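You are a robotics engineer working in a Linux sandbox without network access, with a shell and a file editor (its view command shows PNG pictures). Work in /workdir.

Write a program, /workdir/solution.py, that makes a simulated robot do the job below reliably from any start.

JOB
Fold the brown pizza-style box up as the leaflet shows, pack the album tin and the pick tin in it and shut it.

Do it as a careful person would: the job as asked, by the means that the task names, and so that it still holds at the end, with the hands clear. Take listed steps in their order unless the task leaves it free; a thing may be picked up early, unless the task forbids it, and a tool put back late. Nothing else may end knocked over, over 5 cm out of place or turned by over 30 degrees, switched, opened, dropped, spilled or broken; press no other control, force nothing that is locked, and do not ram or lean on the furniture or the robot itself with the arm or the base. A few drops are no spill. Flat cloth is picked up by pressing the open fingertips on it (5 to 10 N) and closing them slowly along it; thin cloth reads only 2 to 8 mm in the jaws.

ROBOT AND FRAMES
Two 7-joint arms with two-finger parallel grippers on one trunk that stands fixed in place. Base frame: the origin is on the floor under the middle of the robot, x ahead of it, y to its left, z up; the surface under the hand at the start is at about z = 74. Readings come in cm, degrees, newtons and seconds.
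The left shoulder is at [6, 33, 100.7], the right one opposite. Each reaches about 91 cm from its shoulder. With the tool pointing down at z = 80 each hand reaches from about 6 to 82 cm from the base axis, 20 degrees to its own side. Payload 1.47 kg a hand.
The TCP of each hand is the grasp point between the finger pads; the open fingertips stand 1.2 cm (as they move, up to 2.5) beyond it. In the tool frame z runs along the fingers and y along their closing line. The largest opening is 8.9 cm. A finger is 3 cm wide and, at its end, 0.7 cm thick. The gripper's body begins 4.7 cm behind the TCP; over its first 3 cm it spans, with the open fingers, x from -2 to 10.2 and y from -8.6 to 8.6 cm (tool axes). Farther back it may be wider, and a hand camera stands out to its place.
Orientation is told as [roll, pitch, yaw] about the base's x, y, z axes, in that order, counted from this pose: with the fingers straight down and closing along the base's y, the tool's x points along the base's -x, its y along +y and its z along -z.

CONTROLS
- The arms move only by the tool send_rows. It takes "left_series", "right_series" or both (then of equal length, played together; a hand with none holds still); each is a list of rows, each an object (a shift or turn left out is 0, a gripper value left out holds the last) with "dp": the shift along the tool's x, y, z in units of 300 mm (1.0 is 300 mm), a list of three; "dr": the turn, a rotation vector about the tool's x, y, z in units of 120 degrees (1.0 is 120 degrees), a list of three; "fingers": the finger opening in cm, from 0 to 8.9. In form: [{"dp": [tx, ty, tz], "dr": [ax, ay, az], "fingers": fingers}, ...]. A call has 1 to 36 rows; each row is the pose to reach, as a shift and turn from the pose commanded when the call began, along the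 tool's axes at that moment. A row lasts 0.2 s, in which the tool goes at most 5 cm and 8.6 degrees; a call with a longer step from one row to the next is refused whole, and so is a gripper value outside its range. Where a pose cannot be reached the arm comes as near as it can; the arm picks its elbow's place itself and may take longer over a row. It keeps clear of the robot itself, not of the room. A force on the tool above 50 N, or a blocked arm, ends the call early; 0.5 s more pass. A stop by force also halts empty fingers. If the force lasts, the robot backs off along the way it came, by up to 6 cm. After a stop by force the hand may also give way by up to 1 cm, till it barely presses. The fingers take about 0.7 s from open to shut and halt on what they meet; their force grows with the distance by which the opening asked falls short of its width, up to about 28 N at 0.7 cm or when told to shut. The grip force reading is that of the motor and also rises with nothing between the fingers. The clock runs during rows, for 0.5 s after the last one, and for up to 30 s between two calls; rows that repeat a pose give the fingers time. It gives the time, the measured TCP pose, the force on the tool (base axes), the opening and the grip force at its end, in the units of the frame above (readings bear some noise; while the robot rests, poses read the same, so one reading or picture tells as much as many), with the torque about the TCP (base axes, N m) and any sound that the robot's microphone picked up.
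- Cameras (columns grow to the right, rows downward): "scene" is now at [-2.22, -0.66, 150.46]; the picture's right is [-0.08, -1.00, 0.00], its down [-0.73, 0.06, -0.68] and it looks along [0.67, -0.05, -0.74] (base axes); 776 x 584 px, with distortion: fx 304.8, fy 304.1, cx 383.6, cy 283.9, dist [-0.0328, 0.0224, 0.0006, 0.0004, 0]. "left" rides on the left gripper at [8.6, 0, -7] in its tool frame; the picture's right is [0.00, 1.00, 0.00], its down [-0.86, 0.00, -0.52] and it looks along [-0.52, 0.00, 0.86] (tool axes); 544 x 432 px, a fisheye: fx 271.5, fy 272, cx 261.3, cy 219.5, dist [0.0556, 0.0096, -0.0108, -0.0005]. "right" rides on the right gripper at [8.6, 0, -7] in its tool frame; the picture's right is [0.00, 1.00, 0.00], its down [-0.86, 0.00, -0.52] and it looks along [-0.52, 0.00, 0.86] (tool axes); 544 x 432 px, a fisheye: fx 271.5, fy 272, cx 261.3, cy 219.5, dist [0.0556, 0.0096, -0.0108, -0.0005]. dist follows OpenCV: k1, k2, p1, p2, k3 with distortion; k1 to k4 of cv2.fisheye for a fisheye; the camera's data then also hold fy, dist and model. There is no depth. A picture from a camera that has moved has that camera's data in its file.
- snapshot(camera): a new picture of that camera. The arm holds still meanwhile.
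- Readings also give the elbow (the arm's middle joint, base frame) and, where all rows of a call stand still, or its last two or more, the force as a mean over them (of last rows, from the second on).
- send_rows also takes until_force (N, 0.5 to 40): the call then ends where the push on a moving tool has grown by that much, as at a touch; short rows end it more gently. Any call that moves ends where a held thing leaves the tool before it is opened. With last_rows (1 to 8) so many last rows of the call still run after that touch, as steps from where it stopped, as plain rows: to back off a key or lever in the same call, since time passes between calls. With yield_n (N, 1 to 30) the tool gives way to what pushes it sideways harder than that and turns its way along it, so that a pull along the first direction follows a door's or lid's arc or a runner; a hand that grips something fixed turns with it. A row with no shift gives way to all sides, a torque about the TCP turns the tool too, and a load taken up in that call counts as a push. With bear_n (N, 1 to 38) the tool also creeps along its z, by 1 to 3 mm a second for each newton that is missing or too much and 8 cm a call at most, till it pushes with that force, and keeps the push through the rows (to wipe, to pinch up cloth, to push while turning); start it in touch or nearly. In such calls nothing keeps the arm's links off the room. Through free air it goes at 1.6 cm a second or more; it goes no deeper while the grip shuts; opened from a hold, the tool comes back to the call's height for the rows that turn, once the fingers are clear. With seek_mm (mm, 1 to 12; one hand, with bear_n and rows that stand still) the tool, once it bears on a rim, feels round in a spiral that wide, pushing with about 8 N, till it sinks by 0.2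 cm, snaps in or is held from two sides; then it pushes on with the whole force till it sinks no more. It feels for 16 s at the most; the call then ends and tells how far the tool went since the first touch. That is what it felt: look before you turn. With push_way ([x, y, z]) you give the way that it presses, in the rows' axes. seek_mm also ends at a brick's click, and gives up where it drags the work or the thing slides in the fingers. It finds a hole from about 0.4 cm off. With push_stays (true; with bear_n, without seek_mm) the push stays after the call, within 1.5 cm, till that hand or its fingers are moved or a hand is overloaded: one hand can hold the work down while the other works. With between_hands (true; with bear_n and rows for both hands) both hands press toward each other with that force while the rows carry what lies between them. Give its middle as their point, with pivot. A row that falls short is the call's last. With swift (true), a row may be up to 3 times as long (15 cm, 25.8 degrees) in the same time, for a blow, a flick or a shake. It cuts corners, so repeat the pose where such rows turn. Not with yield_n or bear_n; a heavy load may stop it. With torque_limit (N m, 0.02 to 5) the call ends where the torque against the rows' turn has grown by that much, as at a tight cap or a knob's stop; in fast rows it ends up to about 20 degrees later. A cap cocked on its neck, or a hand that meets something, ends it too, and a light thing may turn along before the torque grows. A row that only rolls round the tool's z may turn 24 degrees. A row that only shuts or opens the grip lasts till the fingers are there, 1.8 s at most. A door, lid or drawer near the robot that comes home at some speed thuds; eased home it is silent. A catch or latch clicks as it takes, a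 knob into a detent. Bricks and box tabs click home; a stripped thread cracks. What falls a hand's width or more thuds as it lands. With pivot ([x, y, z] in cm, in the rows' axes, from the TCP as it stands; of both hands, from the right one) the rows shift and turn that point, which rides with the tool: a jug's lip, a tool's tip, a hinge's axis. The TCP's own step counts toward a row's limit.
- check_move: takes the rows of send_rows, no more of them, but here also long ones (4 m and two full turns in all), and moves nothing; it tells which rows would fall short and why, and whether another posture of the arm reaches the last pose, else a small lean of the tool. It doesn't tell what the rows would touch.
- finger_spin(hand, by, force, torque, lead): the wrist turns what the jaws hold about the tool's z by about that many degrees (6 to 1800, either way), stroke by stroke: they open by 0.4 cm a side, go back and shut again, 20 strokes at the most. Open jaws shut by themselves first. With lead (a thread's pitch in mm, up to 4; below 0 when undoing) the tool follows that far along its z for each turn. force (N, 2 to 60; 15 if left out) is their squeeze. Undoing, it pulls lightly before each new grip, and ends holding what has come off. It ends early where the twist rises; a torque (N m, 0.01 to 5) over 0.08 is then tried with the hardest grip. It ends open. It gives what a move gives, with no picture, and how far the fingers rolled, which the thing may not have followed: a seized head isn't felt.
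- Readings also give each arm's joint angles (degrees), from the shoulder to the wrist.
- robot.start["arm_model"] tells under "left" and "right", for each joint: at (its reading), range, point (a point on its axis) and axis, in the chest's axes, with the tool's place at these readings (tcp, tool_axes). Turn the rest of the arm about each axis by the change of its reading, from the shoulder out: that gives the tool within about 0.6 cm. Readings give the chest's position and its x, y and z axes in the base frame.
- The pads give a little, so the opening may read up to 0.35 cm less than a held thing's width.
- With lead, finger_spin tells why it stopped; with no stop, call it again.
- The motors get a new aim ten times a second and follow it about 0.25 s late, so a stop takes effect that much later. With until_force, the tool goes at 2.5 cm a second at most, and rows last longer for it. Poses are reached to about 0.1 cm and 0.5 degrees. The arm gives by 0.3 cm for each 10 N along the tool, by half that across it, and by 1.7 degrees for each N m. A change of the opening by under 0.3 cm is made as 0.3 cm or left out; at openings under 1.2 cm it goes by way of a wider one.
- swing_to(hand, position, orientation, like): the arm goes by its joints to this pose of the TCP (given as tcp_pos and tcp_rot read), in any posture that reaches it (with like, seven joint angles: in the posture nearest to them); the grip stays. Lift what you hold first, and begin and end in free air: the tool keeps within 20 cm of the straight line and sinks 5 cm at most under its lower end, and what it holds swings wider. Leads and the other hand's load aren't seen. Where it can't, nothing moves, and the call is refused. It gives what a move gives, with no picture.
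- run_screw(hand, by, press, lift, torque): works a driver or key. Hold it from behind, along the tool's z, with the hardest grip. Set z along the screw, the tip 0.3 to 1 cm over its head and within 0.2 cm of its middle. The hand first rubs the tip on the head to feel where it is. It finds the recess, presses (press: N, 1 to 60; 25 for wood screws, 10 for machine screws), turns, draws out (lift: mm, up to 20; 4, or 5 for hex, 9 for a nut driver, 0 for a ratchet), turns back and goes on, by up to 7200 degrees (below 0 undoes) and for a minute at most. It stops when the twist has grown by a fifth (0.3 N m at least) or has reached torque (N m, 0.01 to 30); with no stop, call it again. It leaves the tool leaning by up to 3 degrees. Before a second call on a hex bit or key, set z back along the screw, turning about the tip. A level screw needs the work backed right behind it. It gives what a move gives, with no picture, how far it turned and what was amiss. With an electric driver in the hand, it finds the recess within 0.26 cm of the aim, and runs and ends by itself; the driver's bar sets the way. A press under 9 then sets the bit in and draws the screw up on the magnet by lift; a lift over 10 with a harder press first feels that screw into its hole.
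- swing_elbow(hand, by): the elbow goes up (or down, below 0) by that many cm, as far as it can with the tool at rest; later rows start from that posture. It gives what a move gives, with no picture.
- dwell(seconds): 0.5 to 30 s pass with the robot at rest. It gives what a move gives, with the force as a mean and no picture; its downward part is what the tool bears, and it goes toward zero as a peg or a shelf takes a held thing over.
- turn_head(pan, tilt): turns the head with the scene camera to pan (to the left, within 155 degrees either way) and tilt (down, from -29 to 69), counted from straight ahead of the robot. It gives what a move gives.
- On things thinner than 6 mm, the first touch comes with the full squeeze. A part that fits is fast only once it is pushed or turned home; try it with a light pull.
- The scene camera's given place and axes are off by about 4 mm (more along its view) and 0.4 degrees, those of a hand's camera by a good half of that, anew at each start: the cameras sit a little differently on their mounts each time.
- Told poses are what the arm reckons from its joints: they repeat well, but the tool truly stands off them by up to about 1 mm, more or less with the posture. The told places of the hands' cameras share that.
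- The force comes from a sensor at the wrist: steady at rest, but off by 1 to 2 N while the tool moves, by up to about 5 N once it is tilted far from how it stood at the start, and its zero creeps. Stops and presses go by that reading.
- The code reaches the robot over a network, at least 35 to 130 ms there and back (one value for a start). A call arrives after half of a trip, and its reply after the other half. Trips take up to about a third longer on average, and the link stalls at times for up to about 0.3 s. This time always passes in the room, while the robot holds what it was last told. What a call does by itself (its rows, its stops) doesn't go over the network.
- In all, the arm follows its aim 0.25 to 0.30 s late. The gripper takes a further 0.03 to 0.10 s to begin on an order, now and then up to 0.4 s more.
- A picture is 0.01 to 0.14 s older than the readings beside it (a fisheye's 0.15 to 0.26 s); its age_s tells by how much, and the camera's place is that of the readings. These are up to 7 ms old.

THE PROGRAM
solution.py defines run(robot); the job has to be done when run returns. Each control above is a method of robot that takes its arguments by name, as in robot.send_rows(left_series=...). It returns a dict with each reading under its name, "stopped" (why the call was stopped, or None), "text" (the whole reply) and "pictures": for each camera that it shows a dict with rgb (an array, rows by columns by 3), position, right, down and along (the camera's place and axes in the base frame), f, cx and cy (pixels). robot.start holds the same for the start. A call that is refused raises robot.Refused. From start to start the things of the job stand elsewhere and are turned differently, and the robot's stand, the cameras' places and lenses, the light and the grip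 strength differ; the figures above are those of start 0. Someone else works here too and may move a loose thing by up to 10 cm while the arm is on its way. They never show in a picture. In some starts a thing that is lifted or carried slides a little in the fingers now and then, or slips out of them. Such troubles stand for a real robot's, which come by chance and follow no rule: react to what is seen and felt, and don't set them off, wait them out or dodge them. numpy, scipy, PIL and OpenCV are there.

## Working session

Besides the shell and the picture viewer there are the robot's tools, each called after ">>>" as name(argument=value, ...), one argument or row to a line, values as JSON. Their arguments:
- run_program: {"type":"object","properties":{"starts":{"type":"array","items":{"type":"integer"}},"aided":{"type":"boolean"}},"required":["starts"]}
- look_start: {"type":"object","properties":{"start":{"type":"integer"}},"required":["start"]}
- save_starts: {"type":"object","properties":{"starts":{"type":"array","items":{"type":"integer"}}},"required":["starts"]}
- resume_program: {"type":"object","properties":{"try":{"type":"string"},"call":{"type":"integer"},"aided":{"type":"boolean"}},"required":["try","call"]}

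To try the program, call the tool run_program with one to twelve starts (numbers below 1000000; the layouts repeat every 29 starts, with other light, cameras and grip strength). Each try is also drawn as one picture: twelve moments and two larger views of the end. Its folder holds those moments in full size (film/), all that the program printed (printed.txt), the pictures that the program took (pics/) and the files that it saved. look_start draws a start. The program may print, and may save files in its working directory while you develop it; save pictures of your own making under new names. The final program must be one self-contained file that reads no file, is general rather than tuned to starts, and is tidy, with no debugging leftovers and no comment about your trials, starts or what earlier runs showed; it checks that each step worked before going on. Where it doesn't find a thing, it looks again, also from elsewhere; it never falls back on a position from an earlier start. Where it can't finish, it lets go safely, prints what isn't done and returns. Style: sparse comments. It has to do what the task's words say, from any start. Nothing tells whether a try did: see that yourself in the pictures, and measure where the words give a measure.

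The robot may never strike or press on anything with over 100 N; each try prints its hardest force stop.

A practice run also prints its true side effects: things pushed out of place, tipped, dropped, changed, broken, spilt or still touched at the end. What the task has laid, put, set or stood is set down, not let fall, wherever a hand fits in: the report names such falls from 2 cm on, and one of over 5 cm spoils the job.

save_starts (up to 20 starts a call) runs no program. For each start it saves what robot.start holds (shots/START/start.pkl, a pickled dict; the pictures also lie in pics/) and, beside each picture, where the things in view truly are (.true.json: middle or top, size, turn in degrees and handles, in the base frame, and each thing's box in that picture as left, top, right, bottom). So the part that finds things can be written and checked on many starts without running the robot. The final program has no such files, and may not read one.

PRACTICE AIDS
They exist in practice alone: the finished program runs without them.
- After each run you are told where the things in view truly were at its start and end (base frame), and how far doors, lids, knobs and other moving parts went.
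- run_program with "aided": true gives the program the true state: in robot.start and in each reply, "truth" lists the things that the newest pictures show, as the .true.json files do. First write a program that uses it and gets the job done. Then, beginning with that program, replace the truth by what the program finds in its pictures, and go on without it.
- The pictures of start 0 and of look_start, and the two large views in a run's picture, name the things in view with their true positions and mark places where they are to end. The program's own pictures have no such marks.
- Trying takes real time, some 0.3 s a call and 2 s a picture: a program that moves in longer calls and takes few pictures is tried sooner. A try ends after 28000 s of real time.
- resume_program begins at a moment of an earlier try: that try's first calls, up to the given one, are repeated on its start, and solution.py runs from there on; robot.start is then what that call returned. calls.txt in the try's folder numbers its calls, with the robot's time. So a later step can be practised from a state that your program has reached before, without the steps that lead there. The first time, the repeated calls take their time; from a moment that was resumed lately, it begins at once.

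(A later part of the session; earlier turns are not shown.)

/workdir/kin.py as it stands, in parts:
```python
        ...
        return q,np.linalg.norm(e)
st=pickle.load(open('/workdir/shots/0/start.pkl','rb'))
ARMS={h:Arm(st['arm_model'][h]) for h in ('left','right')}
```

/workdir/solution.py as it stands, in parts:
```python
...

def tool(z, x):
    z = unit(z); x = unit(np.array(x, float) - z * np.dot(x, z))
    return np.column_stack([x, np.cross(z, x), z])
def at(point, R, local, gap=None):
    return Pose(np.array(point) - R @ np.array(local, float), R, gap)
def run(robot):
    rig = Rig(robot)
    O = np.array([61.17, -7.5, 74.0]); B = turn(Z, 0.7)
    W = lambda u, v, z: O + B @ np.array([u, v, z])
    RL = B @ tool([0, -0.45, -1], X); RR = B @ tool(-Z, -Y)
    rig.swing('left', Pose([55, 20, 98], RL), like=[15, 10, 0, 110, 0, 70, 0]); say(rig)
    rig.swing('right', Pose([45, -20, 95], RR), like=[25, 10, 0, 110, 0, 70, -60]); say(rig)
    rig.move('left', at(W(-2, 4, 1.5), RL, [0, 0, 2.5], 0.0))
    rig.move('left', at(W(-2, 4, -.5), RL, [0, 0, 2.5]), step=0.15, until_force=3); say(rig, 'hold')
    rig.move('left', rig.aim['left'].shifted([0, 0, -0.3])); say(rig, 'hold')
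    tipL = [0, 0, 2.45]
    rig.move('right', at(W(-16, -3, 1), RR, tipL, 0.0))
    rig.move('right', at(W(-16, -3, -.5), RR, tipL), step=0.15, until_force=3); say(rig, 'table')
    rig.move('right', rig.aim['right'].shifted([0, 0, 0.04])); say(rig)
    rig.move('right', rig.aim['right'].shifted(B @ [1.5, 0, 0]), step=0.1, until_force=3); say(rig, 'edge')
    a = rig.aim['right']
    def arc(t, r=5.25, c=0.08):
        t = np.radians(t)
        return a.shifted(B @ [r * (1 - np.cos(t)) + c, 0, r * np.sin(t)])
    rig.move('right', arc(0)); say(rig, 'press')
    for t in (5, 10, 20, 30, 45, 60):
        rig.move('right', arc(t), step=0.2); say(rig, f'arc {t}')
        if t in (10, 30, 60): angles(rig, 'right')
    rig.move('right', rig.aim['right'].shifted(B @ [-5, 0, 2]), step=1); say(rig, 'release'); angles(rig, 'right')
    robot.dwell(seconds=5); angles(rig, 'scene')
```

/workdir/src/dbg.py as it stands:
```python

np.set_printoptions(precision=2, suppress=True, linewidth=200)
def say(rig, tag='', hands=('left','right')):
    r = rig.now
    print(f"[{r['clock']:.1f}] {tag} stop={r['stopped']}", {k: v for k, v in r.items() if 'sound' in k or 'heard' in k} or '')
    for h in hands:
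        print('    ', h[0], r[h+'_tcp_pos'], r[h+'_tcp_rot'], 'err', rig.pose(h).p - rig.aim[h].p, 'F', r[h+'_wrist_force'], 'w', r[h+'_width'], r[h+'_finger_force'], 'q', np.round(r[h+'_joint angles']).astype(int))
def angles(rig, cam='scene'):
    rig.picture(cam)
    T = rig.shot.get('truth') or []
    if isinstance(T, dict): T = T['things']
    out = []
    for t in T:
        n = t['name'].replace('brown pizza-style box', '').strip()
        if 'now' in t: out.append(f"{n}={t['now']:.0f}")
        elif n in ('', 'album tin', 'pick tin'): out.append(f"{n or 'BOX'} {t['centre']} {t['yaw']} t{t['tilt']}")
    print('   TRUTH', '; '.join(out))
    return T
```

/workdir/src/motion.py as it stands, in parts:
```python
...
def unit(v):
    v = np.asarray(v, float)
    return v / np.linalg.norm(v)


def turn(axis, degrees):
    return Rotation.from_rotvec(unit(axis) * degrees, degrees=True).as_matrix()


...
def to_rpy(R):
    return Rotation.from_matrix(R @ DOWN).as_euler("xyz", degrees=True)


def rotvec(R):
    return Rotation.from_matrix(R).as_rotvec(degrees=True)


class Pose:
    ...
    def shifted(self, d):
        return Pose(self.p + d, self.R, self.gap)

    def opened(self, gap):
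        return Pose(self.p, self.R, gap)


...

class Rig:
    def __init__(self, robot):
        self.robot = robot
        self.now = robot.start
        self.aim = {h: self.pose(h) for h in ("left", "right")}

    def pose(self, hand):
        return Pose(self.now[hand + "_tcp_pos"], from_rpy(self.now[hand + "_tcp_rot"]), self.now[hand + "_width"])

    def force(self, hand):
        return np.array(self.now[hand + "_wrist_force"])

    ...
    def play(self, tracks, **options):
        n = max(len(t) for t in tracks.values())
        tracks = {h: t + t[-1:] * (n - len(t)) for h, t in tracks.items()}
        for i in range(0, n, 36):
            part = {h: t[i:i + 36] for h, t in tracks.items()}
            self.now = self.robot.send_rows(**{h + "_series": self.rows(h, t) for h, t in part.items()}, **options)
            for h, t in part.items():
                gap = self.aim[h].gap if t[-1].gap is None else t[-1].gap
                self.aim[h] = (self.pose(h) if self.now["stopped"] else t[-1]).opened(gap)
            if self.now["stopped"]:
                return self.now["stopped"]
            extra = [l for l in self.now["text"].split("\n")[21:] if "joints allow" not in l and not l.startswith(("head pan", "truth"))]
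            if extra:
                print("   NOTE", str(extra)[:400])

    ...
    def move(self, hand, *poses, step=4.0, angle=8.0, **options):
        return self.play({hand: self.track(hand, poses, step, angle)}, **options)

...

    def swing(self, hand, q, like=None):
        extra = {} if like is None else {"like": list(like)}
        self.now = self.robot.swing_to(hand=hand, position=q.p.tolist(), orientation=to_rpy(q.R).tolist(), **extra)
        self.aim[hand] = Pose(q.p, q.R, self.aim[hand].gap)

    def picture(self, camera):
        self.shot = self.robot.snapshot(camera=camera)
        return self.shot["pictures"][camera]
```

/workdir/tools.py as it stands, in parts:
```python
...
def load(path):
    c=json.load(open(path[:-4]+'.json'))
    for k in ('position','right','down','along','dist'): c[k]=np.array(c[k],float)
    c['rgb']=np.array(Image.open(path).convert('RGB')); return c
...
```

```bash
cd /workdir; cut -c1-220 runs/005_start0/printed.txt | head -36
```

```text
[3.6]  stop=None 
     l [54.98, 19.97, 97.98] [24.2, 0.1, -179.2] err [-0.02 -0.03 -0.02] F [-0.2, 0.1, -0.7] w 8.87 0.0 q [ -3   4   9 113  26  63  -6]
     r [43.38, -28.57, 101.47] [0.0, 0.1, 0.0] err [0. 0. 0.] F [-0.1, 0.0, 0.0] w 8.87 0.1 q [  67  -33  -49  127  -25   77 -151]
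[8.4]  stop=None 
     l [54.99, 19.96, 98.01] [24.2, 0.1, -179.3] err [-0.01 -0.04  0.01] F [0.0, 0.1, -0.8] w 8.87 0.0 q [ -3   4   9 113  26  63  -6]
     r [44.97, -20.04, 94.96] [0.1, 0.1, 90.8] err [-0.03 -0.04 -0.04] F [-0.1, 0.0, 0.0] w 8.87 0.0 q [-85 -83  63 124  68 108  55]
[13.3] hold stop=stopped in row 10 (left hand): the force on the tool changed by as much as was asked; the commanded pose now lies on the row's line, as far along as the tool got 
     l [59.14, -2.56, 76.76] [24.3, -0.1, -179.3] err [0. 0. 0.] F [-0.3, 0.1, 0.6] w 0.0 22.8 q [17 42 14 98 23 32  9]
     r [44.95, -20.02, 94.99] [0.0, 0.1, 90.9] err [-0.05 -0.02 -0.01] F [0.0, -0.2, 0.2] w 8.87 0.1 q [-85 -83  63 124  68 108  55]
[14.1] hold stop=None 
     l [59.15, -2.56, 76.73] [24.3, 0.1, -179.3] err [0.01 0.   0.27] F [0.0, 0.4, 3.2] w 0.0 22.9 q [17 42 14 98 23 32  9]
     r [44.94, -20.01, 94.99] [0.0, 0.1, 90.9] err [-0.06 -0.01 -0.01] F [0.0, -0.2, 0.0] w 8.87 0.0 q [-85 -83  63 124  68 108  55]
[18.0] table stop=stopped in row 9 (right hand): the force on the tool changed by as much as was asked; the commanded pose now lies on the row's line, as far along as the tool got 
     l [59.15, -2.56, 76.76] [24.4, 0.1, -179.3] err [0.01 0.   0.3 ] F [0.0, 0.0, 0.5] w 0.0 22.7 q [17 42 15 98 23 32  9]
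     r [45.14, -10.74, 76.5] [0.2, 0.1, 90.9] err [0. 0. 0.] F [-0.1, -0.4, 0.5] w 0.0 23.1 q [-75 -96  87 126  92  96  69]
[18.8]  stop=None 
     l [59.15, -2.56, 76.76] [24.4, 0.1, -179.3] err [0.01 0.   0.3 ] F [-0.1, 0.0, 0.6] w 0.0 23.3 q [17 42 15 98 23 32  9]
     r [45.15, -10.73, 76.5] [0.2, 0.1, 90.9] err [ 0.01  0.01 -0.04] F [0.0, -0.3, 0.4] w 0.0 23.1 q [-75 -96  87 126  92  96  69]
[22.3] edge stop=None 
     l [59.16, -2.56, 76.76] [24.4, 0.1, -179.3] err [0.02 0.   0.3 ] F [0.2, 0.0, 0.5] w 0.0 22.9 q [17 42 15 98 23 32  9]
     r [46.64, -10.76, 76.5] [0.2, 0.1, 90.9] err [ 0.   -0.04 -0.04] F [-0.4, -0.7, 0.0] w 0.0 22.6 q [-78 -95  87 123  92  96  69]
[23.1] press stop=None 
     l [59.14, -2.56, 76.76] [24.4, 0.1, -179.3] err [0.  0.  0.3] F [-0.3, 0.3, 0.7] w 0.0 23.3 q [17 42 15 98 23 32  9]
     r [46.74, -10.8, 76.54] [0.2, 0.1, 90.9] err [ 0.02 -0.08  0.  ] F [-0.4, -0.8, 0.2] w 0.0 23.3 q [-78 -95  87 123  92  95  69]
[24.3] arc 5 stop=None 
     l [59.15, -2.56, 76.76] [24.4, 0.1, -179.3] err [0.01 0.   0.3 ] F [-0.2, 0.2, 0.4] w 0.0 23.1 q [17 42 15 98 23 32  9]
     r [46.74, -10.79, 77.02] [0.2, 0.1, 90.9] err [ 0.   -0.07  0.02] F [0.0, -0.4, -0.1] w 0.0 22.7 q [-78 -95  86 123  92  96  68]
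[25.5] arc 10 stop=None 
     l [59.15, -2.56, 76.76] [24.4, 0.1, -179.3] err [0.01 0.   0.3 ] F [-0.3, 0.2, 0.5] w 0.0 22.6 q [17 42 15 98 23 32  9]
     r [46.83, -10.76, 77.5] [0.2, 0.0, 90.9] err [ 0.03 -0.04  0.05] F [0.1, -0.1, 0.0] w 0.0 23.1 q [-78 -94  86 123  91  96  68]
   TRUTH BOX [61.7, -7.5, 74.1] -179.0 t0; album tin [82.6, 0.3, 74.9] -102.0 t0; pick tin [81.2, -20.4, 74.8] 120.0 t0; right side=0; front wall=0; right back ear=0; wall top=-0; right front ear=0; inner wall=-0; left s
[27.1] arc 20 stop=None 
     l [59.15, -2.56, 76.76] [24.4, 0.1, -179.3] err [0.01 0.   0.3 ] F [-0.7, 0.4, 0.3] w 0.0 22.6 q [17 42 15 98 23 32  9]
     r [47.02, -10.76, 78.32] [0.2, 0.1, 90.9] err [-0.02 -0.04 -0.02] F [-0.1, -0.3, 0.1] w 0.0 22.4 q [-79 -94  85 122  90  96  68]
[28.7] arc 30 stop=None 
     l [59.15, -2.56, 76.76] [24.4, 0.1, -179.3] err [0.01 0.   0.3 ] F [-0.4, 0.3, 0.3] w 0.0 22.4 q [17 42 15 98 23 32  9]
```

```bash
cd /workdir; python3 - <<'EOF'
s=open('/workdir/src/motion.py').read()
s=s.replace('''class Rig:
''','''def tool(z, x):
    z = unit(z)
    x = unit(np.array(x, float) - z * np.dot(x, z))
    return np.column_stack([x, np.cross(z, x), z])


def at(point, R, local, gap=None):
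    return Pose(np.array(point) - R @ np.array(local, float), R, gap)


class Arm:
    def __init__(self, model, chest):
        self.zero, self.limits = np.array(model["at"]), np.array(model["range"])
        self.points, self.axes = np.array(model["point"]) + chest, [unit(a) for a in model["axis"]]
        self.tcp, self.R = np.array(model["tcp"]) + chest, np.array(model["tool_axes"]).T

    def forward(self, q):
        R, t, points, axes = np.eye(3), np.zeros(3), [], []
        for point, axis, angle in zip(self.points, self.axes, np.radians(q - self.zero)):
            points.append(R @ point + t)
            axes.append(R @ axis)
            Q = cv2.Rodrigues(axis * angle)[0]
            t, R = t + R @ (point - Q @ point), R @ Q
        return R @ self.tcp + t, R @ self.R, np.array(points), np.array(axes)

    def joints(self, pose):
        """Joint angles for a pose with the elbow up."""
        q = np.array([0.0, 20, 0, 100, 0, 60, 0])
        for i in range(40):
            p, R, points, axes = self.forward(q)
            error = np.r_[pose.p - p, 20 * np.radians(rotvec(pose.R @ R.T))]
            J = np.vstack([np.cross(axes, p - points).T, 20 * axes.T, 10 * np.eye(7)[2]])
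            d = J.T @ np.linalg.solve(J @ J.T + np.eye(7), np.r_[error, -10 * np.radians(q[2])])
            q += np.degrees(d) * min(1, 0.4 / max(np.abs(d).max(), 1e-9))
        q[6] = (q[6] + 180) % 360 - 180
        return np.clip(q, *self.limits.T)


class Rig:
''')
s=s.replace('''        self.aim = {h: self.pose(h) for h in ("left", "right")}
''','''        self.aim = {h: self.pose(h) for h in ("left", "right")}
        self.arms = {h: Arm(ARM_MODEL[h] if "arm_model" not in robot.start else robot.start["arm_model"][h], np.array([0, 0, 100.7])) for h in self.aim}
''')
old=s[s.index("    def swing"):s.index("    def picture")]
s=s.replace(old,'''    def swing(self, hand, q):
        like = self.arms[hand].joints(q).tolist()
        self.now = self.robot.swing_to(hand=hand, position=q.p.tolist(), orientation=to_rpy(q.R).tolist(), like=like)
        self.aim[hand] = Pose(q.p, q.R, self.aim[hand].gap)

    def resync(self, hand):
        self.aim[hand] = self.pose(hand).opened(self.aim[hand].gap)

''')
open('/workdir/src/motion.py','w').write(s)
import pickle
st=pickle.load(open('/workdir/shots/0/start.pkl','rb'))
open('/workdir/src/dbg.py','a').write('ARM_MODEL = '+repr(st['arm_model'])+'\n')
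EOF
cat > e2.py <<'EOF'

def run(robot):
    rig = Rig(robot)
    O = np.array([61.17, -7.5, 74.0]); B = turn(Z, 0.7)
    W = lambda u, v, z: O + B @ np.array([u, v, z])
    RL = B @ tool([0, -0.45, -1], X); RR = B @ tool(-Z, -Y)
    rig.swing('left', Pose([55, 20, 98], RL))
    rig.swing('right', Pose([45, -20, 95], RR)); say(rig)
    rig.move('left', at(W(-2, 4, 0.9), RL, [0, 0, 2.5], 0.0))
    rig.play({'left': [rig.aim['left']] * 8}, bear_n=15, push_stays=True, push_way=(RL.T @ -Z).tolist()); say(rig, 'hold', ['left'])
    print(rig.now['text'].split('\n')[21:])
    tipL = [0, 0, 2.45]
    rig.move('right', at(W(-16, -3, 1), RR, tipL, 0.0))
    rig.move('right', at(W(-16, -3, -.5), RR, tipL), step=0.15, until_force=3); say(rig, 'table')
    rig.move('right', rig.aim['right'].shifted([0, 0, 0.04]))
    rig.move('right', rig.aim['right'].shifted(B @ [1.5, 0, 0]), step=0.1, until_force=3); say(rig, 'edge')
    a = rig.aim['right']
    def arc(t, r=5.25, c=0.1):
        t = np.radians(t)
        return a.shifted(B @ [r * (1 - np.cos(t)) + c, 0, r * np.sin(t)])
    rig.move('right', arc(0)); say(rig, 'press')
    for t in (5, 10, 20, 30, 45, 60):
        rig.move('right', arc(t), step=0.2); say(rig, f'arc {t}', ['right'])
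        if t in (10, 30, 60): angles(rig, 'right')
    rig.move('right', rig.aim['right'].shifted(B @ [-5, 0, 2]), step=1); say(rig, 'release'); angles(rig, 'right')
    robot.dwell(seconds=5); angles(rig, 'scene')
    print('\n'*2000)
EOF
cat src/motion.py src/dbg.py e2.py > solution.py
```

```text
(no output)
```

>>> run_program(
  starts=[0],
  aided=true,
)

```text
start 0: the program ran to its end; ended at 40 s after 22 calls; force stops 0; side effects: mailer is still touched; picture: runs/006_start0/film.png
truly, at the start (base frame, cm): brown pizza-style box middle [61.2, -7.5, 74.1], turned -179.0 degrees; album tin middle [82.6, 0.3, 74.9], turned -102.0 degrees; brown pizza-style box inside top [61.2, -7.6, 74.3], turned -179.0 degrees; pick tin middle [81.2, -20.4, 74.8], turned 120.0 degrees; brown pizza-style box right lid wing middle [50.7, -28.1, 74.1], turned to 0.0 degrees (shut 90.0, open 0.0); brown pizza-style box right back ear middle [49.5, -17.9, 74.1], turned to 0.0 degrees (shut 90.0, open 0.0); brown pizza-style box right front ear middle [49.2, 2.6, 74.1], turned to -0.0 degrees (shut 90.0, open 0.0); brown pizza-style box lid middle [61.4, -27.6, 74.1], turned to 0.0 degrees (shut 90.0, open 0.0); brown pizza-style box inner wall middle [61.0, 8.8, 74.1], turned to -0.0 degrees (shut 90.0, open 0.0); brown pizza-style box wall top middle [61.0, 5.8, 74.1], turned to -0.0 degrees (shut 90.0, open 0.0); brown pizza-style box lid flap middle [61.5, -36.9, 74.1], turned to 0.0 degrees (shut 90.0, open 0.0); brown pizza-style box front wall middle [61.0, 2.9, 74.1], turned to -0.0 degrees (shut 90.0, open 0.0); brown pizza-style box back wall middle [61.3, -17.8, 74.1], turned to -0.0 degrees (shut 90.0, open 0.0); brown pizza-style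 box right side middle [49.3, -7.6, 74.1], turned to -0.0 degrees (shut 90.0, open 0.0); brown pizza-style box left lid wing middle [72.1, -27.8, 74.1], turned to 0.0 degrees (shut 90.0, open 0.0); brown pizza-style box left front ear middle [72.8, 2.9, 74.1], turned to -0.0 degrees (shut 90.0, open 0.0)
truly, at the end (base frame, cm): brown pizza-style box middle [61.4, -7.7, 74.1], turned -179.0 degrees; album tin middle [82.6, 0.3, 74.9], turned -102.0 degrees; brown pizza-style box inside top [61.4, -7.8, 74.3], turned -179.0 degrees; pick tin middle [81.2, -20.4, 74.8], turned 120.0 degrees; brown pizza-style box front wall middle [61.3, 2.7, 74.1], turned to 0.0 degrees (shut 90.0, open 0.0); brown pizza-style box wall top middle [61.3, 5.7, 74.2], turned to -0.0 degrees (shut 90.0, open 0.0); brown pizza-style box right side middle [49.6, -7.8, 74.2], turned to 0.0 degrees (shut 90.0, open 0.0); brown pizza-style box right front ear middle [49.5, 2.5, 74.2], turned to 0.0 degrees (shut 90.0, open 0.0); brown pizza-style box inner wall middle [61.2, 8.6, 74.2], turned to -0.0 degrees (shut 90.0, open 0.0); brown pizza-style box right back ear middle [49.7, -18.0, 74.2], turned to 0.0 degrees (shut 90.0, open 0.0); brown pizza-style box left side middle [73.2, -7.5, 74.2], turned to 0.0 degrees (shut 90.0, open 0.0); brown pizza-style box left front ear middle [73.1, 2.7, 74.2], turned to 0.0 degrees (shut 90.0, open 0.0); brown pizza-style box back wall middle [61.5, -18.0, 74.1], turned to 0.0 degrees (shut 90.0, open 0.0); brown pizza-style box left back ear middle [73.3, -17.8, 74.2], turned to 0.0 degrees (shut 90.0, open 0.0); brown pizza-style box right lid wing middle [50.9, -28.2, 74.2], turned to 0.0 degrees (shut 90.0, open 0.0); brown pizza-style box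 lid middle [61.6, -27.8, 74.2], turned to -0.0 degrees (shut 90.0, open 0.0)
truly, parts that move: brown pizza-style box right lid wing turns from 90 (shut) to 0 (open) degrees: 0 at the start, 0 to 0 on the way, 0 at the end; brown pizza-style box right back ear turns from 90 (shut) to 0 (open) degrees: 0 at the start, 0 to 0 on the way, 0 at the end; brown pizza-style box right front ear turns from 90 (shut) to 0 (open) degrees: -0 at the start, -0 to -0 on the way, 0 at the end; brown pizza-style box lid turns from 90 (shut) to 0 (open) degrees: 0 at the start, 0 to 0 on the way, -0 at the end; brown pizza-style box inner wall turns from 90 (shut) to 0 (open) degrees: -0 at the start, -0 to -0 on the way, -0 at the end; brown pizza-style box wall top turns from 90 (shut) to 0 (open) degrees: -0 at the start, -0 to -0 on the way, -0 at the end; brown pizza-style box lid flap turns from 90 (shut) to 0 (open) degrees: 0 at the start, 0 to 0 on the way, 0 at the end; brown pizza-style box front wall turns from 90 (shut) to 0 (open) degrees: -0 at the start, -0 to -0 on the way, 0 at the end
.4, 74.8] 120.0 t0; front wall=0; wall top=-0; right side=0; right front ear=0; inner wall=-0; right back ear=0; left side=0; left front ear=0; back wall=0; left back ear=0; right lid wing=0; lid=-0
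   TRUTH BOX [61.4, -7.7, 74.1] -179.0 t0; album tin [82.6, 0.3, 74.9] -102.0 t0; pick tin [81.2, -20.4, 74.8] 120.0 t0; front wall=0; wall top=-0; right side=0; right front ear=0; inner wall=-0; right back ear=0; left side=0; left front ear=0; back wall=0; left back ear=0; right lid wing=0; lid=-0
```

```bash
cd /workdir; cat > p.sh <<'EOF'
#!/bin/bash
d=$(ls -d runs/* | tail -1); [ -n "$1" ] && d=$(ls -d runs/$1*)
echo $d; grep -v '^\s*$' $d/printed.txt | sed 's/the force on the tool changed.*/TOUCH/; s/stop=None//; s/album tin.*pick tin [^;]*;//' | cut -c1-${2:-240}
EOF
chmod +x p.sh; ./p.sh
```

```text
runs/006_start0
[9.5]   
     l [55.03, 19.98, 97.96] [24.2, 0.1, -179.4] err [ 0.03 -0.02 -0.04] F [-0.4, 0.1, -0.6] w 8.87 0.0 q [  6   4   0 113  27  63  -7]
     r [45.02, -19.97, 94.95] [-0.1, 0.0, 90.7] err [ 0.02  0.03 -0.05] F [-0.1, -0.3, 0.3] w 8.87 0.0 q [ 21 -10  -2 131  -1  59 108]
   NOTE ['chest position: [-0.04, 0.01, 100.7]', 'chest axes: [[1.0, 0.0, 0.0004], [0.0, 1.0, -0.0001], [-0.0004, 0.0001, 1.0]]']
[13.8] hold  
     l [59.31, -2.65, 76.6] [24.6, 0.4, -179.3] err [ 0.2  -0.15 -0.58] F [-4.6, 3.6, 15.3] w 0.0 22.6 q [22 42  9 97 30 33  5]
['chest position: [-0.04, 0.01, 100.7]', 'chest axes: [[1.0, 0.0, 0.0004], [0.0, 1.0, -0.0001], [-0.0004, 0.0001, 1.0]]', 'head pan, tilt: [-4.7, 47.5]']
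[18.5] table stop=stopped in row 9 (right hand): TOUCH
     l [59.34, -2.67, 76.61] [24.6, 0.4, -179.3] err [ 0.23 -0.17 -0.57] F [-4.1, 3.2, 15.1] w 0.0 22.7 q [22 42  9 97 30 33  4]
     r [45.25, -10.74, 76.43] [0.1, -0.1, 90.7] err [0. 0. 0.] F [-0.1, -0.3, 0.1] w 0.0 22.9 q [ 26  18   3 133  -2  30 120]
[21.8] edge stop=stopped in row 6 (right hand): TOUCH
     l [59.34, -2.68, 76.61] [24.7, 0.5, -179.3] err [ 0.23 -0.18 -0.57] F [-2.5, 1.8, 14.1] w 0.0 23.2 q [22 42  9 97 30 32  4]
     r [45.62, -10.67, 76.46] [0.1, -0.1, 90.7] err [0. 0. 0.] F [0.1, -0.3, 0.3] w 0.0 22.3 q [ 26  18   3 132  -2  30 120]
[22.6] press  
     l [59.34, -2.68, 76.61] [24.7, 0.6, -179.3] err [ 0.23 -0.18 -0.57] F [-2.4, 1.6, 14.3] w 0.0 22.7 q [22 42  9 97 30 32  4]
     r [45.7, -10.67, 76.49] [0.1, -0.1, 90.7] err [-0.02 -0.    0.03] F [0.1, -0.3, 0.2] w 0.0 22.7 q [ 26  18   3 132  -2  30 120]
[23.8] arc 5  
     r [45.78, -10.68, 76.94] [0.1, -0.1, 90.7] err [ 0.04 -0.01  0.02] F [0.0, -0.4, 0.1] w 0.0 23.2 q [ 26  18   3 132  -1  31 120]
[25.0] arc 10  
     r [45.84, -10.66, 77.36] [0.1, -0.1, 90.7] err [ 0.04  0.01 -0.01] F [-0.1, -0.3, 0.0] w 0.0 22.6 q [ 26  17   3 132  -1  32 120]
   TRUTH BOX [61.4, -7.6, 74.1] -179.0 t0;  right side=0; front wall=0; wall top=-0; right back ear=0; right front ear=0; inner wall=-0; left side=0; left front ear=0; back wall=0; right lid wing=0; left back ear=0; lid=-0
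[26.6] arc 20  
     r [46.04, -10.7, 78.22] [0.1, -0.1, 90.7] err [ 0.   -0.04 -0.04] F [0.0, -0.4, -0.1] w 0.0 23.2 q [ 26  16   3 131  -1  33 119]
[28.1] arc 30  
     r [46.37, -10.68, 79.03] [0.1, -0.1, 90.7] err [-0.05 -0.02 -0.05] F [-0.2, 0.1, 0.1] w 0.0 22.6 q [ 26  15   3 130  -1  35 119]
   TRUTH BOX [61.4, -7.6, 74.1] -179.0 t0;  front wall=0; right side=0; wall top=-0; right back ear=0; right front ear=0; inner wall=-0; left side=0; left front ear=0; back wall=0; right lid wing=0; left back ear=0; lid=-0
[30.2] arc 45  
     r [47.22, -10.68, 80.17] [0.1, -0.1, 90.7] err [-0.04 -0.03 -0.  ] F [0.0, -0.4, 0.1] w 0.0 22.4 q [ 26  15   3 128  -1  37 118]
[32.1] arc 60  
     r [48.32, -10.68, 80.95] [0.1, -0.1, 90.7] err [-0.02 -0.04 -0.06] F [0.2, -0.3, 0.2] w 0.0 22.5 q [ 25  16   2 126  -1  39 118]
   TRUTH BOX [61.4, -7.6, 74.1] -179.0 t0;  front wall=0; right side=0; wall top=-0; right back ear=0; right front ear=0; inner wall=-0; left side=0; left front ear=0; back wall=0; right lid wing=0; left back ear=0; lid=-0
[34.0] release  
     l [59.36, -2.68, 76.61] [24.7, 0.6, -179.3] err [ 0.25 -0.18 -0.57] F [-2.8, 1.9, 14.9] w 0.0 22.1 q [22 42  9 97 30 32  4]
     r [43.27, -10.73, 83.0] [0.0, -0.1, 90.7] err [-0.08 -0.03 -0.01] F [0.2, -0.4, -0.1] w 0.0 23.0 q [ 27   6   4 135   0  39 120]
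   TRUTH BOX [61.4, -7.6, 74.1] -179.0 t0;  front wall=0; wall top=-0; right side=0; right front ear=0; inner wall=-0; right back ear=0; left side=0; left front ear=0; back wall=0; left back ear=0; right lid wing=0; lid=-0
   TRUTH BOX [61.4, -7.7, 74.1] -179.0 t0;  front wall=0; wall top=-0; right side=0; right front ear=0; inner wall=-0; right back ear=0; left side=0; left front ear=0; back wall=0; left back ear=0; right lid wing=0; lid=-0
```

```bash
cd /workdir; sed -i 's/not l.startswith(("head pan", "truth"))/not l.startswith(("head pan", "truth", "chest"))/' src/motion.py
cat > e2.py <<'EOF'

def run(robot):
    try: run2(robot)
    finally: print(('.'+' '*100+'\n')*40)
def run2(robot):
    rig = Rig(robot)
    O = np.array([61.17, -7.5, 74.0]); B = turn(Z, 0.7)
    W = lambda u, v, z: O + B @ np.array([u, v, z])
    RL = B @ tool([0, -0.3, -1], X); RR = B @ tool(-Z, -Y)
    rig.swing('left', Pose([55, 20, 98], RL))
    rig.swing('right', Pose([45, -20, 95], RR))
    rig.move('left', at(W(-2, 4, 0.9), RL, [0, 0, 2.5], 0.0))
    rig.play({'left': [rig.aim['left']] * 8}, bear_n=20, push_stays=True, push_way=(RL.T @ -Z).tolist()); say(rig, 'hold', ['left'])
    tipL = [0, 0, 2.45]
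    rig.move('right', at(W(-16, -3, 1), RR, tipL, 0.0))
    rig.move('right', at(W(-16, -3, -.5), RR, tipL), step=0.15, until_force=3); say(rig, 'table')
    rig.move('right', rig.aim['right'].shifted([0, 0, 0.04]))
    rig.move('right', rig.aim['right'].shifted(B @ [1.5, 0, 0]), step=0.1, until_force=3); say(rig, 'edge')
    a = rig.aim['right']
    def arc(t, r=5.25, c=0.1):
        t = np.radians(t)
        return a.shifted(B @ [r * (1 - np.cos(t)) + c, 0, r * np.sin(t)])
    for c in (0.1, 0.2, 0.3):
        rig.move('right', arc(0, c=c)); say(rig, 'press')
        if rig.force('right')[0] < -3: break
    robot.dwell(seconds=2); 
    for t in (3, 6, 10, 20, 30, 45, 60):
        rig.move('right', arc(t, c=c+0.003*t), step=0.2); say(rig, f'arc {t}')
        if t in (6, 10, 30, 60): angles(rig, 'right')
    rig.move('right', rig.aim['right'].shifted(B @ [-5, 0, 2]), step=1); say(rig, 'release'); angles(rig, 'right')
EOF
cat src/motion.py src/dbg.py e2.py > solution.py; sed -i "s/grep -v '^\\\\s\*\$'/grep -v '^[. ]*\$'/" p.sh; cat p.sh
```

```text
#!/bin/bash
d=$(ls -d runs/* | tail -1); [ -n "$1" ] && d=$(ls -d runs/$1*)
echo $d; grep -v '^[. ]*$' $d/printed.txt | sed 's/the force on the tool changed.*/TOUCH/; s/stop=None//; s/album tin.*pick tin [^;]*;//' | cut -c1-${2:-240}
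```

>>> run_program(
  starts=[0],
  aided=true,
)

```text
start 0: the program ran to its end; ended at 38 s after 25 calls; force stops 0; side effects: mailer is still touched; picture: runs/007_start0/film.png
truly, at the start (base frame, cm): brown pizza-style box middle [61.2, -7.5, 74.1], turned -179.0 degrees; album tin middle [82.6, 0.3, 74.9], turned -102.0 degrees; brown pizza-style box inside top [61.2, -7.6, 74.3], turned -179.0 degrees; pick tin middle [81.2, -20.4, 74.8], turned 120.0 degrees; brown pizza-style box right lid wing middle [50.7, -28.1, 74.1], turned to 0.0 degrees (shut 90.0, open 0.0); brown pizza-style box right back ear middle [49.5, -17.9, 74.1], turned to 0.0 degrees (shut 90.0, open 0.0); brown pizza-style box right front ear middle [49.2, 2.6, 74.1], turned to -0.0 degrees (shut 90.0, open 0.0); brown pizza-style box lid middle [61.4, -27.6, 74.1], turned to 0.0 degrees (shut 90.0, open 0.0); brown pizza-style box inner wall middle [61.0, 8.8, 74.1], turned to -0.0 degrees (shut 90.0, open 0.0); brown pizza-style box wall top middle [61.0, 5.8, 74.1], turned to -0.0 degrees (shut 90.0, open 0.0); brown pizza-style box lid flap middle [61.5, -36.9, 74.1], turned to 0.0 degrees (shut 90.0, open 0.0); brown pizza-style box front wall middle [61.0, 2.9, 74.1], turned to -0.0 degrees (shut 90.0, open 0.0); brown pizza-style box back wall middle [61.3, -17.8, 74.1], turned to -0.0 degrees (shut 90.0, open 0.0); brown pizza-style box right side middle [49.3, -7.6, 74.1], turned to -0.0 degrees (shut 90.0, open 0.0); brown pizza-style box left lid wing middle [72.1, -27.8, 74.1], turned to 0.0 degrees (shut 90.0, open 0.0); brown pizza-style box left front ear middle [72.8, 2.9, 74.1], turned to -0.0 degrees (shut 90.0, open 0.0)
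truly, at the end (base frame, cm): brown pizza-style box middle [61.4, -7.7, 74.1], turned -179.0 degrees; album tin middle [82.6, 0.3, 74.9], turned -102.0 degrees; brown pizza-style box inside top [61.5, -7.8, 74.3], turned -179.0 degrees; pick tin middle [81.2, -20.4, 74.8], turned 120.0 degrees; brown pizza-style box front wall middle [61.3, 2.7, 74.1], turned to 0.0 degrees (shut 90.0, open 0.0); brown pizza-style box wall top middle [61.3, 5.7, 74.2], turned to -0.0 degrees (shut 90.0, open 0.0); brown pizza-style box right side middle [49.6, -7.8, 74.1], turned to 0.0 degrees (shut 90.0, open 0.0); brown pizza-style box right front ear middle [49.5, 2.5, 74.2], turned to 0.0 degrees (shut 90.0, open 0.0); brown pizza-style box inner wall middle [61.3, 8.6, 74.2], turned to -0.0 degrees (shut 90.0, open 0.0); brown pizza-style box right back ear middle [49.8, -18.0, 74.2], turned to 0.0 degrees (shut 90.0, open 0.0); brown pizza-style box left side middle [73.3, -7.5, 74.1], turned to 0.0 degrees (shut 90.0, open 0.0); brown pizza-style box left front ear middle [73.1, 2.7, 74.2], turned to 0.0 degrees (shut 90.0, open 0.0); brown pizza-style box back wall middle [61.6, -18.0, 74.1], turned to 0.0 degrees (shut 90.0, open 0.0); brown pizza-style box left back ear middle [73.4, -17.8, 74.2], turned to 0.0 degrees (shut 90.0, open 0.0); brown pizza-style box right lid wing middle [50.9, -28.2, 74.2], turned to 0.0 degrees (shut 90.0, open 0.0); brown pizza-style box lid middle [61.7, -27.8, 74.2], turned to -0.0 degrees (shut 90.0, open 0.0)
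truly, parts that move: brown pizza-style box right lid wing turns from 90 (shut) to 0 (open) degrees: 0 at the start, 0 to 0 on the way, 0 at the end; brown pizza-style box right back ear turns from 90 (shut) to 0 (open) degrees: 0 at the start, 0 to 0 on the way, 0 at the end; brown pizza-style box right front ear turns from 90 (shut) to 0 (open) degrees: -0 at the start, -0 to -0 on the way, 0 at the end; brown pizza-style box lid turns from 90 (shut) to 0 (open) degrees: 0 at the start, 0 to 0 on the way, -0 at the end; brown pizza-style box inner wall turns from 90 (shut) to 0 (open) degrees: -0 at the start, -0 to -0 on the way, -0 at the end; brown pizza-style box wall top turns from 90 (shut) to 0 (open) degrees: -0 at the start, -0 to -0 on the way, -0 at the end; brown pizza-style box lid flap turns from 90 (shut) to 0 (open) degrees: 0 at the start, 0 to 0 on the way, 0 at the end; brown pizza-style box front wall turns from 90 (shut) to 0 (open) degrees: -0 at the start, -0 to -0 on the way, 0 at the end
                                                  
.                                                                                                    
.                                                                                                    
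.                                                                                                    
.                                                                                                    
.                                                                                                    
.                                                                                                    
.                                                                                                    
.                                                                                                    
.                                                                                                    
.                                                                                                    
.                                                                                                    
.                                                                                                    
.                                                                                                    
.                                                                                                    
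.                                                                                                    
.                                                                                                    
.                                                                                                    
.                                                                                                    
.                                                                                                    
.                                                                                                    
.                                                                                                    
.                                                                                                    
.                                                                                                    
.
```

```bash
cd /workdir; ./p.sh "" 150
```

```text
runs/007_start0
[14.7] hold  
     l [59.45, -2.94, 76.71] [17.3, 0.3, -179.2] err [ 0.34 -0.13 -0.58] F [-5.1, 3.0, 18.6] w 0.0 22.7 q [25 43  7 93 18 36 17]
[18.5] table stop=stopped in row 9 (right hand): TOUCH
     l [59.46, -2.94, 76.71] [17.4, 0.4, -179.2] err [ 0.35 -0.13 -0.58] F [-5.5, 3.3, 19.9] w 0.0 22.7 q [25 43  7 93 18 36 17]
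     r [45.13, -10.72, 76.45] [0.0, -0.2, 90.6] err [0. 0. 0.] F [0.1, -0.3, 0.2] w 0.0 22.7 q [ 26  18   4 133  -2  30 120]
[20.7] edge stop=stopped in row 4 (right hand): TOUCH
     l [59.47, -2.95, 76.71] [17.4, 0.4, -179.3] err [ 0.36 -0.14 -0.58] F [-5.4, 3.1, 19.8] w 0.0 22.8 q [25 43  7 93 18 36 17]
     r [45.4, -10.71, 76.46] [0.0, -0.2, 90.6] err [0. 0. 0.] F [0.0, -0.4, 0.2] w 0.0 22.4 q [ 26  18   4 132  -2  30 120]
[21.5] press  
     l [59.47, -2.95, 76.71] [17.4, 0.4, -179.3] err [ 0.36 -0.14 -0.58] F [-5.6, 3.2, 19.8] w 0.0 22.8 q [25 43  7 93 18 36 17]
     r [45.48, -10.71, 76.5] [-0.1, -0.2, 90.6] err [-0.02 -0.    0.04] F [0.1, -0.3, 0.2] w 0.0 22.9 q [ 26  18   4 132  -2  30 120]
[22.3] press  
     l [59.47, -2.95, 76.71] [17.4, 0.4, -179.3] err [ 0.36 -0.14 -0.58] F [-5.4, 3.1, 19.7] w 0.0 22.8 q [25 43  7 93 18 36 17]
     r [45.71, -10.69, 76.5] [-0.1, -0.2, 90.6] err [0.11 0.02 0.04] F [-0.1, -0.3, 0.2] w 0.0 22.7 q [ 26  18   4 132  -2  30 120]
[23.1] press  
     l [59.48, -2.95, 76.71] [17.4, 0.4, -179.3] err [ 0.37 -0.14 -0.58] F [-5.3, 3.1, 19.7] w 0.0 22.9 q [25 43  7 93 18 36 17]
     r [45.68, -10.7, 76.47] [0.0, -0.2, 90.6] err [-0.02  0.01  0.01] F [-0.1, -0.3, 0.2] w 0.0 22.6 q [ 26  18   4 132  -2  30 120]
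[26.6] arc 3  
     l [59.49, -2.96, 76.71] [17.4, 0.4, -179.3] err [ 0.38 -0.15 -0.58] F [-4.9, 3.0, 19.7] w 0.0 22.8 q [25 43  7 93 18 36 17]
     r [45.7, -10.69, 76.73] [-0.1, -0.2, 90.6] err [-0.02  0.02 -0.  ] F [-0.1, -0.3, 0.0] w 0.0 22.6 q [ 26  18   4 132  -2  30 120]
[27.6] arc 6  
     l [59.49, -2.96, 76.71] [17.4, 0.4, -179.3] err [ 0.38 -0.15 -0.58] F [-5.0, 2.7, 19.2] w 0.0 22.2 q [25 43  7 93 18 36 17]
     r [45.8, -10.69, 77.03] [-0.1, -0.2, 90.6] err [0.05 0.02 0.02] F [0.1, -0.5, 0.0] w 0.0 22.6 q [ 25  17   4 132  -2  31 120]
   TRUTH BOX [61.4, -7.7, 74.1] -179.0 t0;  right side=0; front wall=0; right back ear=0; wall top=-0; right front ear=0; inner wall=-0; left side=0; 
[28.6] arc 10  
     l [59.49, -2.96, 76.71] [17.4, 0.4, -179.3] err [ 0.38 -0.15 -0.58] F [-4.9, 2.9, 19.4] w 0.0 22.4 q [25 43  7 93 18 36 17]
     r [45.81, -10.72, 77.38] [-0.1, -0.2, 90.6] err [ 0.   -0.02  0.01] F [0.0, -0.4, 0.0] w 0.0 22.5 q [ 25  17   4 132  -2  31 120]
   TRUTH BOX [61.4, -7.7, 74.1] -179.0 t0;  right side=0; front wall=0; right back ear=0; wall top=-0; right front ear=0; inner wall=-0; left side=0; 
[30.2] arc 20  
     l [59.5, -2.96, 76.71] [17.4, 0.4, -179.3] err [ 0.39 -0.15 -0.58] F [-5.0, 2.7, 19.4] w 0.0 22.1 q [25 43  7 93 18 36 17]
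     r [46.11, -10.67, 78.23] [0.0, -0.2, 90.6] err [ 0.03  0.03 -0.03] F [0.1, -0.3, 0.2] w 0.0 23.0 q [ 25  16   4 131  -2  33 120]
[31.8] arc 30  
     l [59.5, -2.96, 76.71] [17.4, 0.4, -179.3] err [ 0.39 -0.15 -0.58] F [-4.5, 2.6, 19.4] w 0.0 22.5 q [25 43  7 93 18 36 17]
     r [46.52, -10.7, 79.04] [-0.1, -0.2, 90.6] err [ 0.03 -0.   -0.04] F [-0.1, -0.4, 0.1] w 0.0 22.3 q [ 25  16   4 130  -1  34 119]
   TRUTH BOX [61.4, -7.7, 74.1] -179.0 t0;  front wall=0; right side=0; wall top=-0; right back ear=0; right front ear=0; inner wall=-0; left side=0; 
[33.8] arc 45  
     l [59.5, -2.97, 76.71] [17.4, 0.4, -179.3] err [ 0.39 -0.16 -0.58] F [-4.5, 2.7, 19.3] w 0.0 22.5 q [25 43  7 93 18 36 17]
     r [47.44, -10.71, 80.2] [-0.1, -0.2, 90.6] err [ 0.07 -0.02  0.03] F [0.2, -0.3, 0.0] w 0.0 22.9 q [ 25  15   4 128  -1  37 118]
[36.0] arc 60  
     l [59.54, -2.98, 76.7] [17.4, 0.4, -179.2] err [ 0.43 -0.17 -0.59] F [-4.5, 2.6, 19.3] w 0.0 22.9 q [25 43  7 93 18 36 17]
     r [48.56, -10.64, 81.01] [0.0, -0.2, 90.6] err [0.06 0.03 0.  ] F [0.2, -0.4, 0.1] w 0.0 22.3 q [ 24  16   3 126  -1  39 118]
   TRUTH BOX [61.4, -7.7, 74.1] -179.0 t0;  front wall=0; right side=0; wall top=-0; right back ear=0; right front ear=0; inner wall=-0; left side=0; 
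[37.8] release  
     l [59.54, -2.98, 76.7] [17.4, 0.4, -179.3] err [ 0.43 -0.17 -0.59] F [-4.4, 2.5, 19.0] w 0.0 22.4 q [25 43  7 93 18 36 17]
     r [43.51, -10.7, 82.94] [-0.1, -0.2, 90.6] err [ 0.    0.03 -0.07] F [0.2, -0.4, 0.1] w 0.0 23.2 q [ 26   6   5 135  -1  39 120]
   TRUTH BOX [61.4, -7.7, 74.1] -179.0 t0;  front wall=0; wall top=-0; right side=0; right front ear=0; inner wall=-0; right back ear=0; left side=0; 
```

```bash
cd /workdir; cat >> src/dbg.py <<'EOF'
_log = open('log.txt', 'w')
def print(*a):
    _log.write(' '.join(str(x) for x in a) + '\n'); _log.flush()
EOF
sed -i 's#\$d/printed.txt#$d/printed.txt $d/log.txt -h#' p.sh
cat > e2.py <<'EOF'

def run(robot):
    rig = Rig(robot)
    O = np.array([61.17, -7.5, 74.0]); B = turn(Z, 0.7)
    W = lambda u, v, z: O + B @ np.array([u, v, z])
    RL = B @ tool([0, -0.3, -1], X); RR = B @ tool(-Z, -Y)
    rig.swing('left', Pose([55, 20, 98], RL))
    rig.swing('right', Pose([45, -20, 95], RR))
    rig.move('left', at(W(-2, 4, 0.9), RL, [0, 0, 2.5], 0.0))
    rig.play({'left': [rig.aim['left']] * 8}, bear_n=15, push_stays=True, push_way=(RL.T @ -Z).tolist()); say(rig, 'hold', ['left'])
    tipL = [0, 0, 2.45]
    rig.move('right', at(W(-15.5, -3, 1), RR, tipL, 0.0))
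    rig.move('right', at(W(-15.5, -3, -.5), RR, tipL), step=0.15, until_force=3); say(rig, 'table', ['right'])
    rig.move('right', rig.aim['right'].shifted([0, 0, 0.1]))
    way = (RR.T @ B @ X).tolist()
    rig.play({'right': [rig.aim['right']] * 8}, bear_n=4, push_way=way); say(rig, 'edge'); rig.resync('right')
    def delta(t0, t1, r=5.25):
        t0, t1 = np.radians([t0, t1])
        return B @ [r * (np.cos(t0) - np.cos(t1)), 0, r * (np.sin(t1) - np.sin(t0))]
    t0 = 0
    for t in (4, 10, 20, 30, 45, 60):
        a = rig.aim['right']
        m = np.radians((t + t0) / 2)
        way = (RR.T @ B @ [np.cos(m), 0, -np.sin(m)]).tolist()
        rig.play({'right': [a.shifted(delta(t0, x)) for x in np.linspace(t0, t, 7)[1:]]}, bear_n=4, push_way=way); say(rig, f'arc {t}', ['right']); rig.resync('right')
        t0 = t
        if t in (4, 10, 30, 60): angles(rig, 'right')
    rig.move('right', rig.aim['right'].shifted(B @ [-5, 0, 2]), step=1); say(rig, 'release'); angles(rig, 'right')
EOF
cat src/motion.py src/dbg.py e2.py > solution.py
```

```text
(no output)
```

>>> run_program(
  starts=[0],
  aided=true,
)

```text
start 0: the program ran to its end; ended at 36 s after 20 calls; force stops 0; side effects: mailer is still touched; picture: runs/008_start0/film.png
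truly, at the start (base frame, cm): brown pizza-style box middle [61.2, -7.5, 74.1], turned -179.0 degrees; album tin middle [82.6, 0.3, 74.9], turned -102.0 degrees; brown pizza-style box inside top [61.2, -7.6, 74.3], turned -179.0 degrees; pick tin middle [81.2, -20.4, 74.8], turned 120.0 degrees; brown pizza-style box right lid wing middle [50.7, -28.1, 74.1], turned to 0.0 degrees (shut 90.0, open 0.0); brown pizza-style box right back ear middle [49.5, -17.9, 74.1], turned to 0.0 degrees (shut 90.0, open 0.0); brown pizza-style box right front ear middle [49.2, 2.6, 74.1], turned to -0.0 degrees (shut 90.0, open 0.0); brown pizza-style box lid middle [61.4, -27.6, 74.1], turned to 0.0 degrees (shut 90.0, open 0.0); brown pizza-style box inner wall middle [61.0, 8.8, 74.1], turned to -0.0 degrees (shut 90.0, open 0.0); brown pizza-style box wall top middle [61.0, 5.8, 74.1], turned to -0.0 degrees (shut 90.0, open 0.0); brown pizza-style box lid flap middle [61.5, -36.9, 74.1], turned to 0.0 degrees (shut 90.0, open 0.0); brown pizza-style box front wall middle [61.0, 2.9, 74.1], turned to -0.0 degrees (shut 90.0, open 0.0); brown pizza-style box back wall middle [61.3, -17.8, 74.1], turned to -0.0 degrees (shut 90.0, open 0.0); brown pizza-style box right side middle [49.3, -7.6, 74.1], turned to -0.0 degrees (shut 90.0, open 0.0); brown pizza-style box left lid wing middle [72.1, -27.8, 74.1], turned to 0.0 degrees (shut 90.0, open 0.0); brown pizza-style box left front ear middle [72.8, 2.9, 74.1], turned to -0.0 degrees (shut 90.0, open 0.0)
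truly, at the end (base frame, cm): brown pizza-style box middle [61.4, -7.7, 74.1], turned -179.0 degrees; album tin middle [82.6, 0.3, 74.9], turned -102.0 degrees; brown pizza-style box inside top [61.4, -7.8, 74.3], turned -179.0 degrees; pick tin middle [81.2, -20.4, 74.8], turned 120.0 degrees; brown pizza-style box front wall middle [61.3, 2.7, 74.1], turned to 0.0 degrees (shut 90.0, open 0.0); brown pizza-style box right side middle [49.6, -7.8, 74.1], turned to 0.0 degrees (shut 90.0, open 0.0); brown pizza-style box wall top middle [61.3, 5.7, 74.2], turned to -0.0 degrees (shut 90.0, open 0.0); brown pizza-style box right back ear middle [49.7, -18.0, 74.2], turned to 0.0 degrees (shut 90.0, open 0.0); brown pizza-style box right front ear middle [49.5, 2.5, 74.2], turned to 0.0 degrees (shut 90.0, open 0.0); brown pizza-style box inner wall middle [61.2, 8.6, 74.2], turned to -0.0 degrees (shut 90.0, open 0.0); brown pizza-style box left side middle [73.2, -7.5, 74.2], turned to 0.0 degrees (shut 90.0, open 0.0); brown pizza-style box left front ear middle [73.1, 2.7, 74.2], turned to 0.0 degrees (shut 90.0, open 0.0); brown pizza-style box back wall middle [61.5, -18.0, 74.1], turned to 0.0 degrees (shut 90.0, open 0.0); brown pizza-style box right lid wing middle [50.9, -28.2, 74.2], turned to 0.0 degrees (shut 90.0, open 0.0); brown pizza-style box left back ear middle [73.3, -17.8, 74.2], turned to 0.0 degrees (shut 90.0, open 0.0); brown pizza-style box lid middle [61.6, -27.8, 74.2], turned to -0.0 degrees (shut 90.0, open 0.0)
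truly, parts that move: brown pizza-style box right lid wing turns from 90 (shut) to 0 (open) degrees: 0 at the start, 0 to 0 on the way, 0 at the end; brown pizza-style box right back ear turns from 90 (shut) to 0 (open) degrees: 0 at the start, 0 to 0 on the way, 0 at the end; brown pizza-style box right front ear turns from 90 (shut) to 0 (open) degrees: -0 at the start, -0 to -0 on the way, 0 at the end; brown pizza-style box lid turns from 90 (shut) to 0 (open) degrees: 0 at the start, 0 to 0 on the way, -0 at the end; brown pizza-style box inner wall turns from 90 (shut) to 0 (open) degrees: -0 at the start, -0 to -0 on the way, -0 at the end; brown pizza-style box wall top turns from 90 (shut) to 0 (open) degrees: -0 at the start, -0 to -0 on the way, -0 at the end; brown pizza-style box lid flap turns from 90 (shut) to 0 (open) degrees: 0 at the start, 0 to 0 on the way, 0 at the end; brown pizza-style box front wall turns from 90 (shut) to 0 (open) degrees: -0 at the start, -0 to -0 on the way, 0 at the end
```

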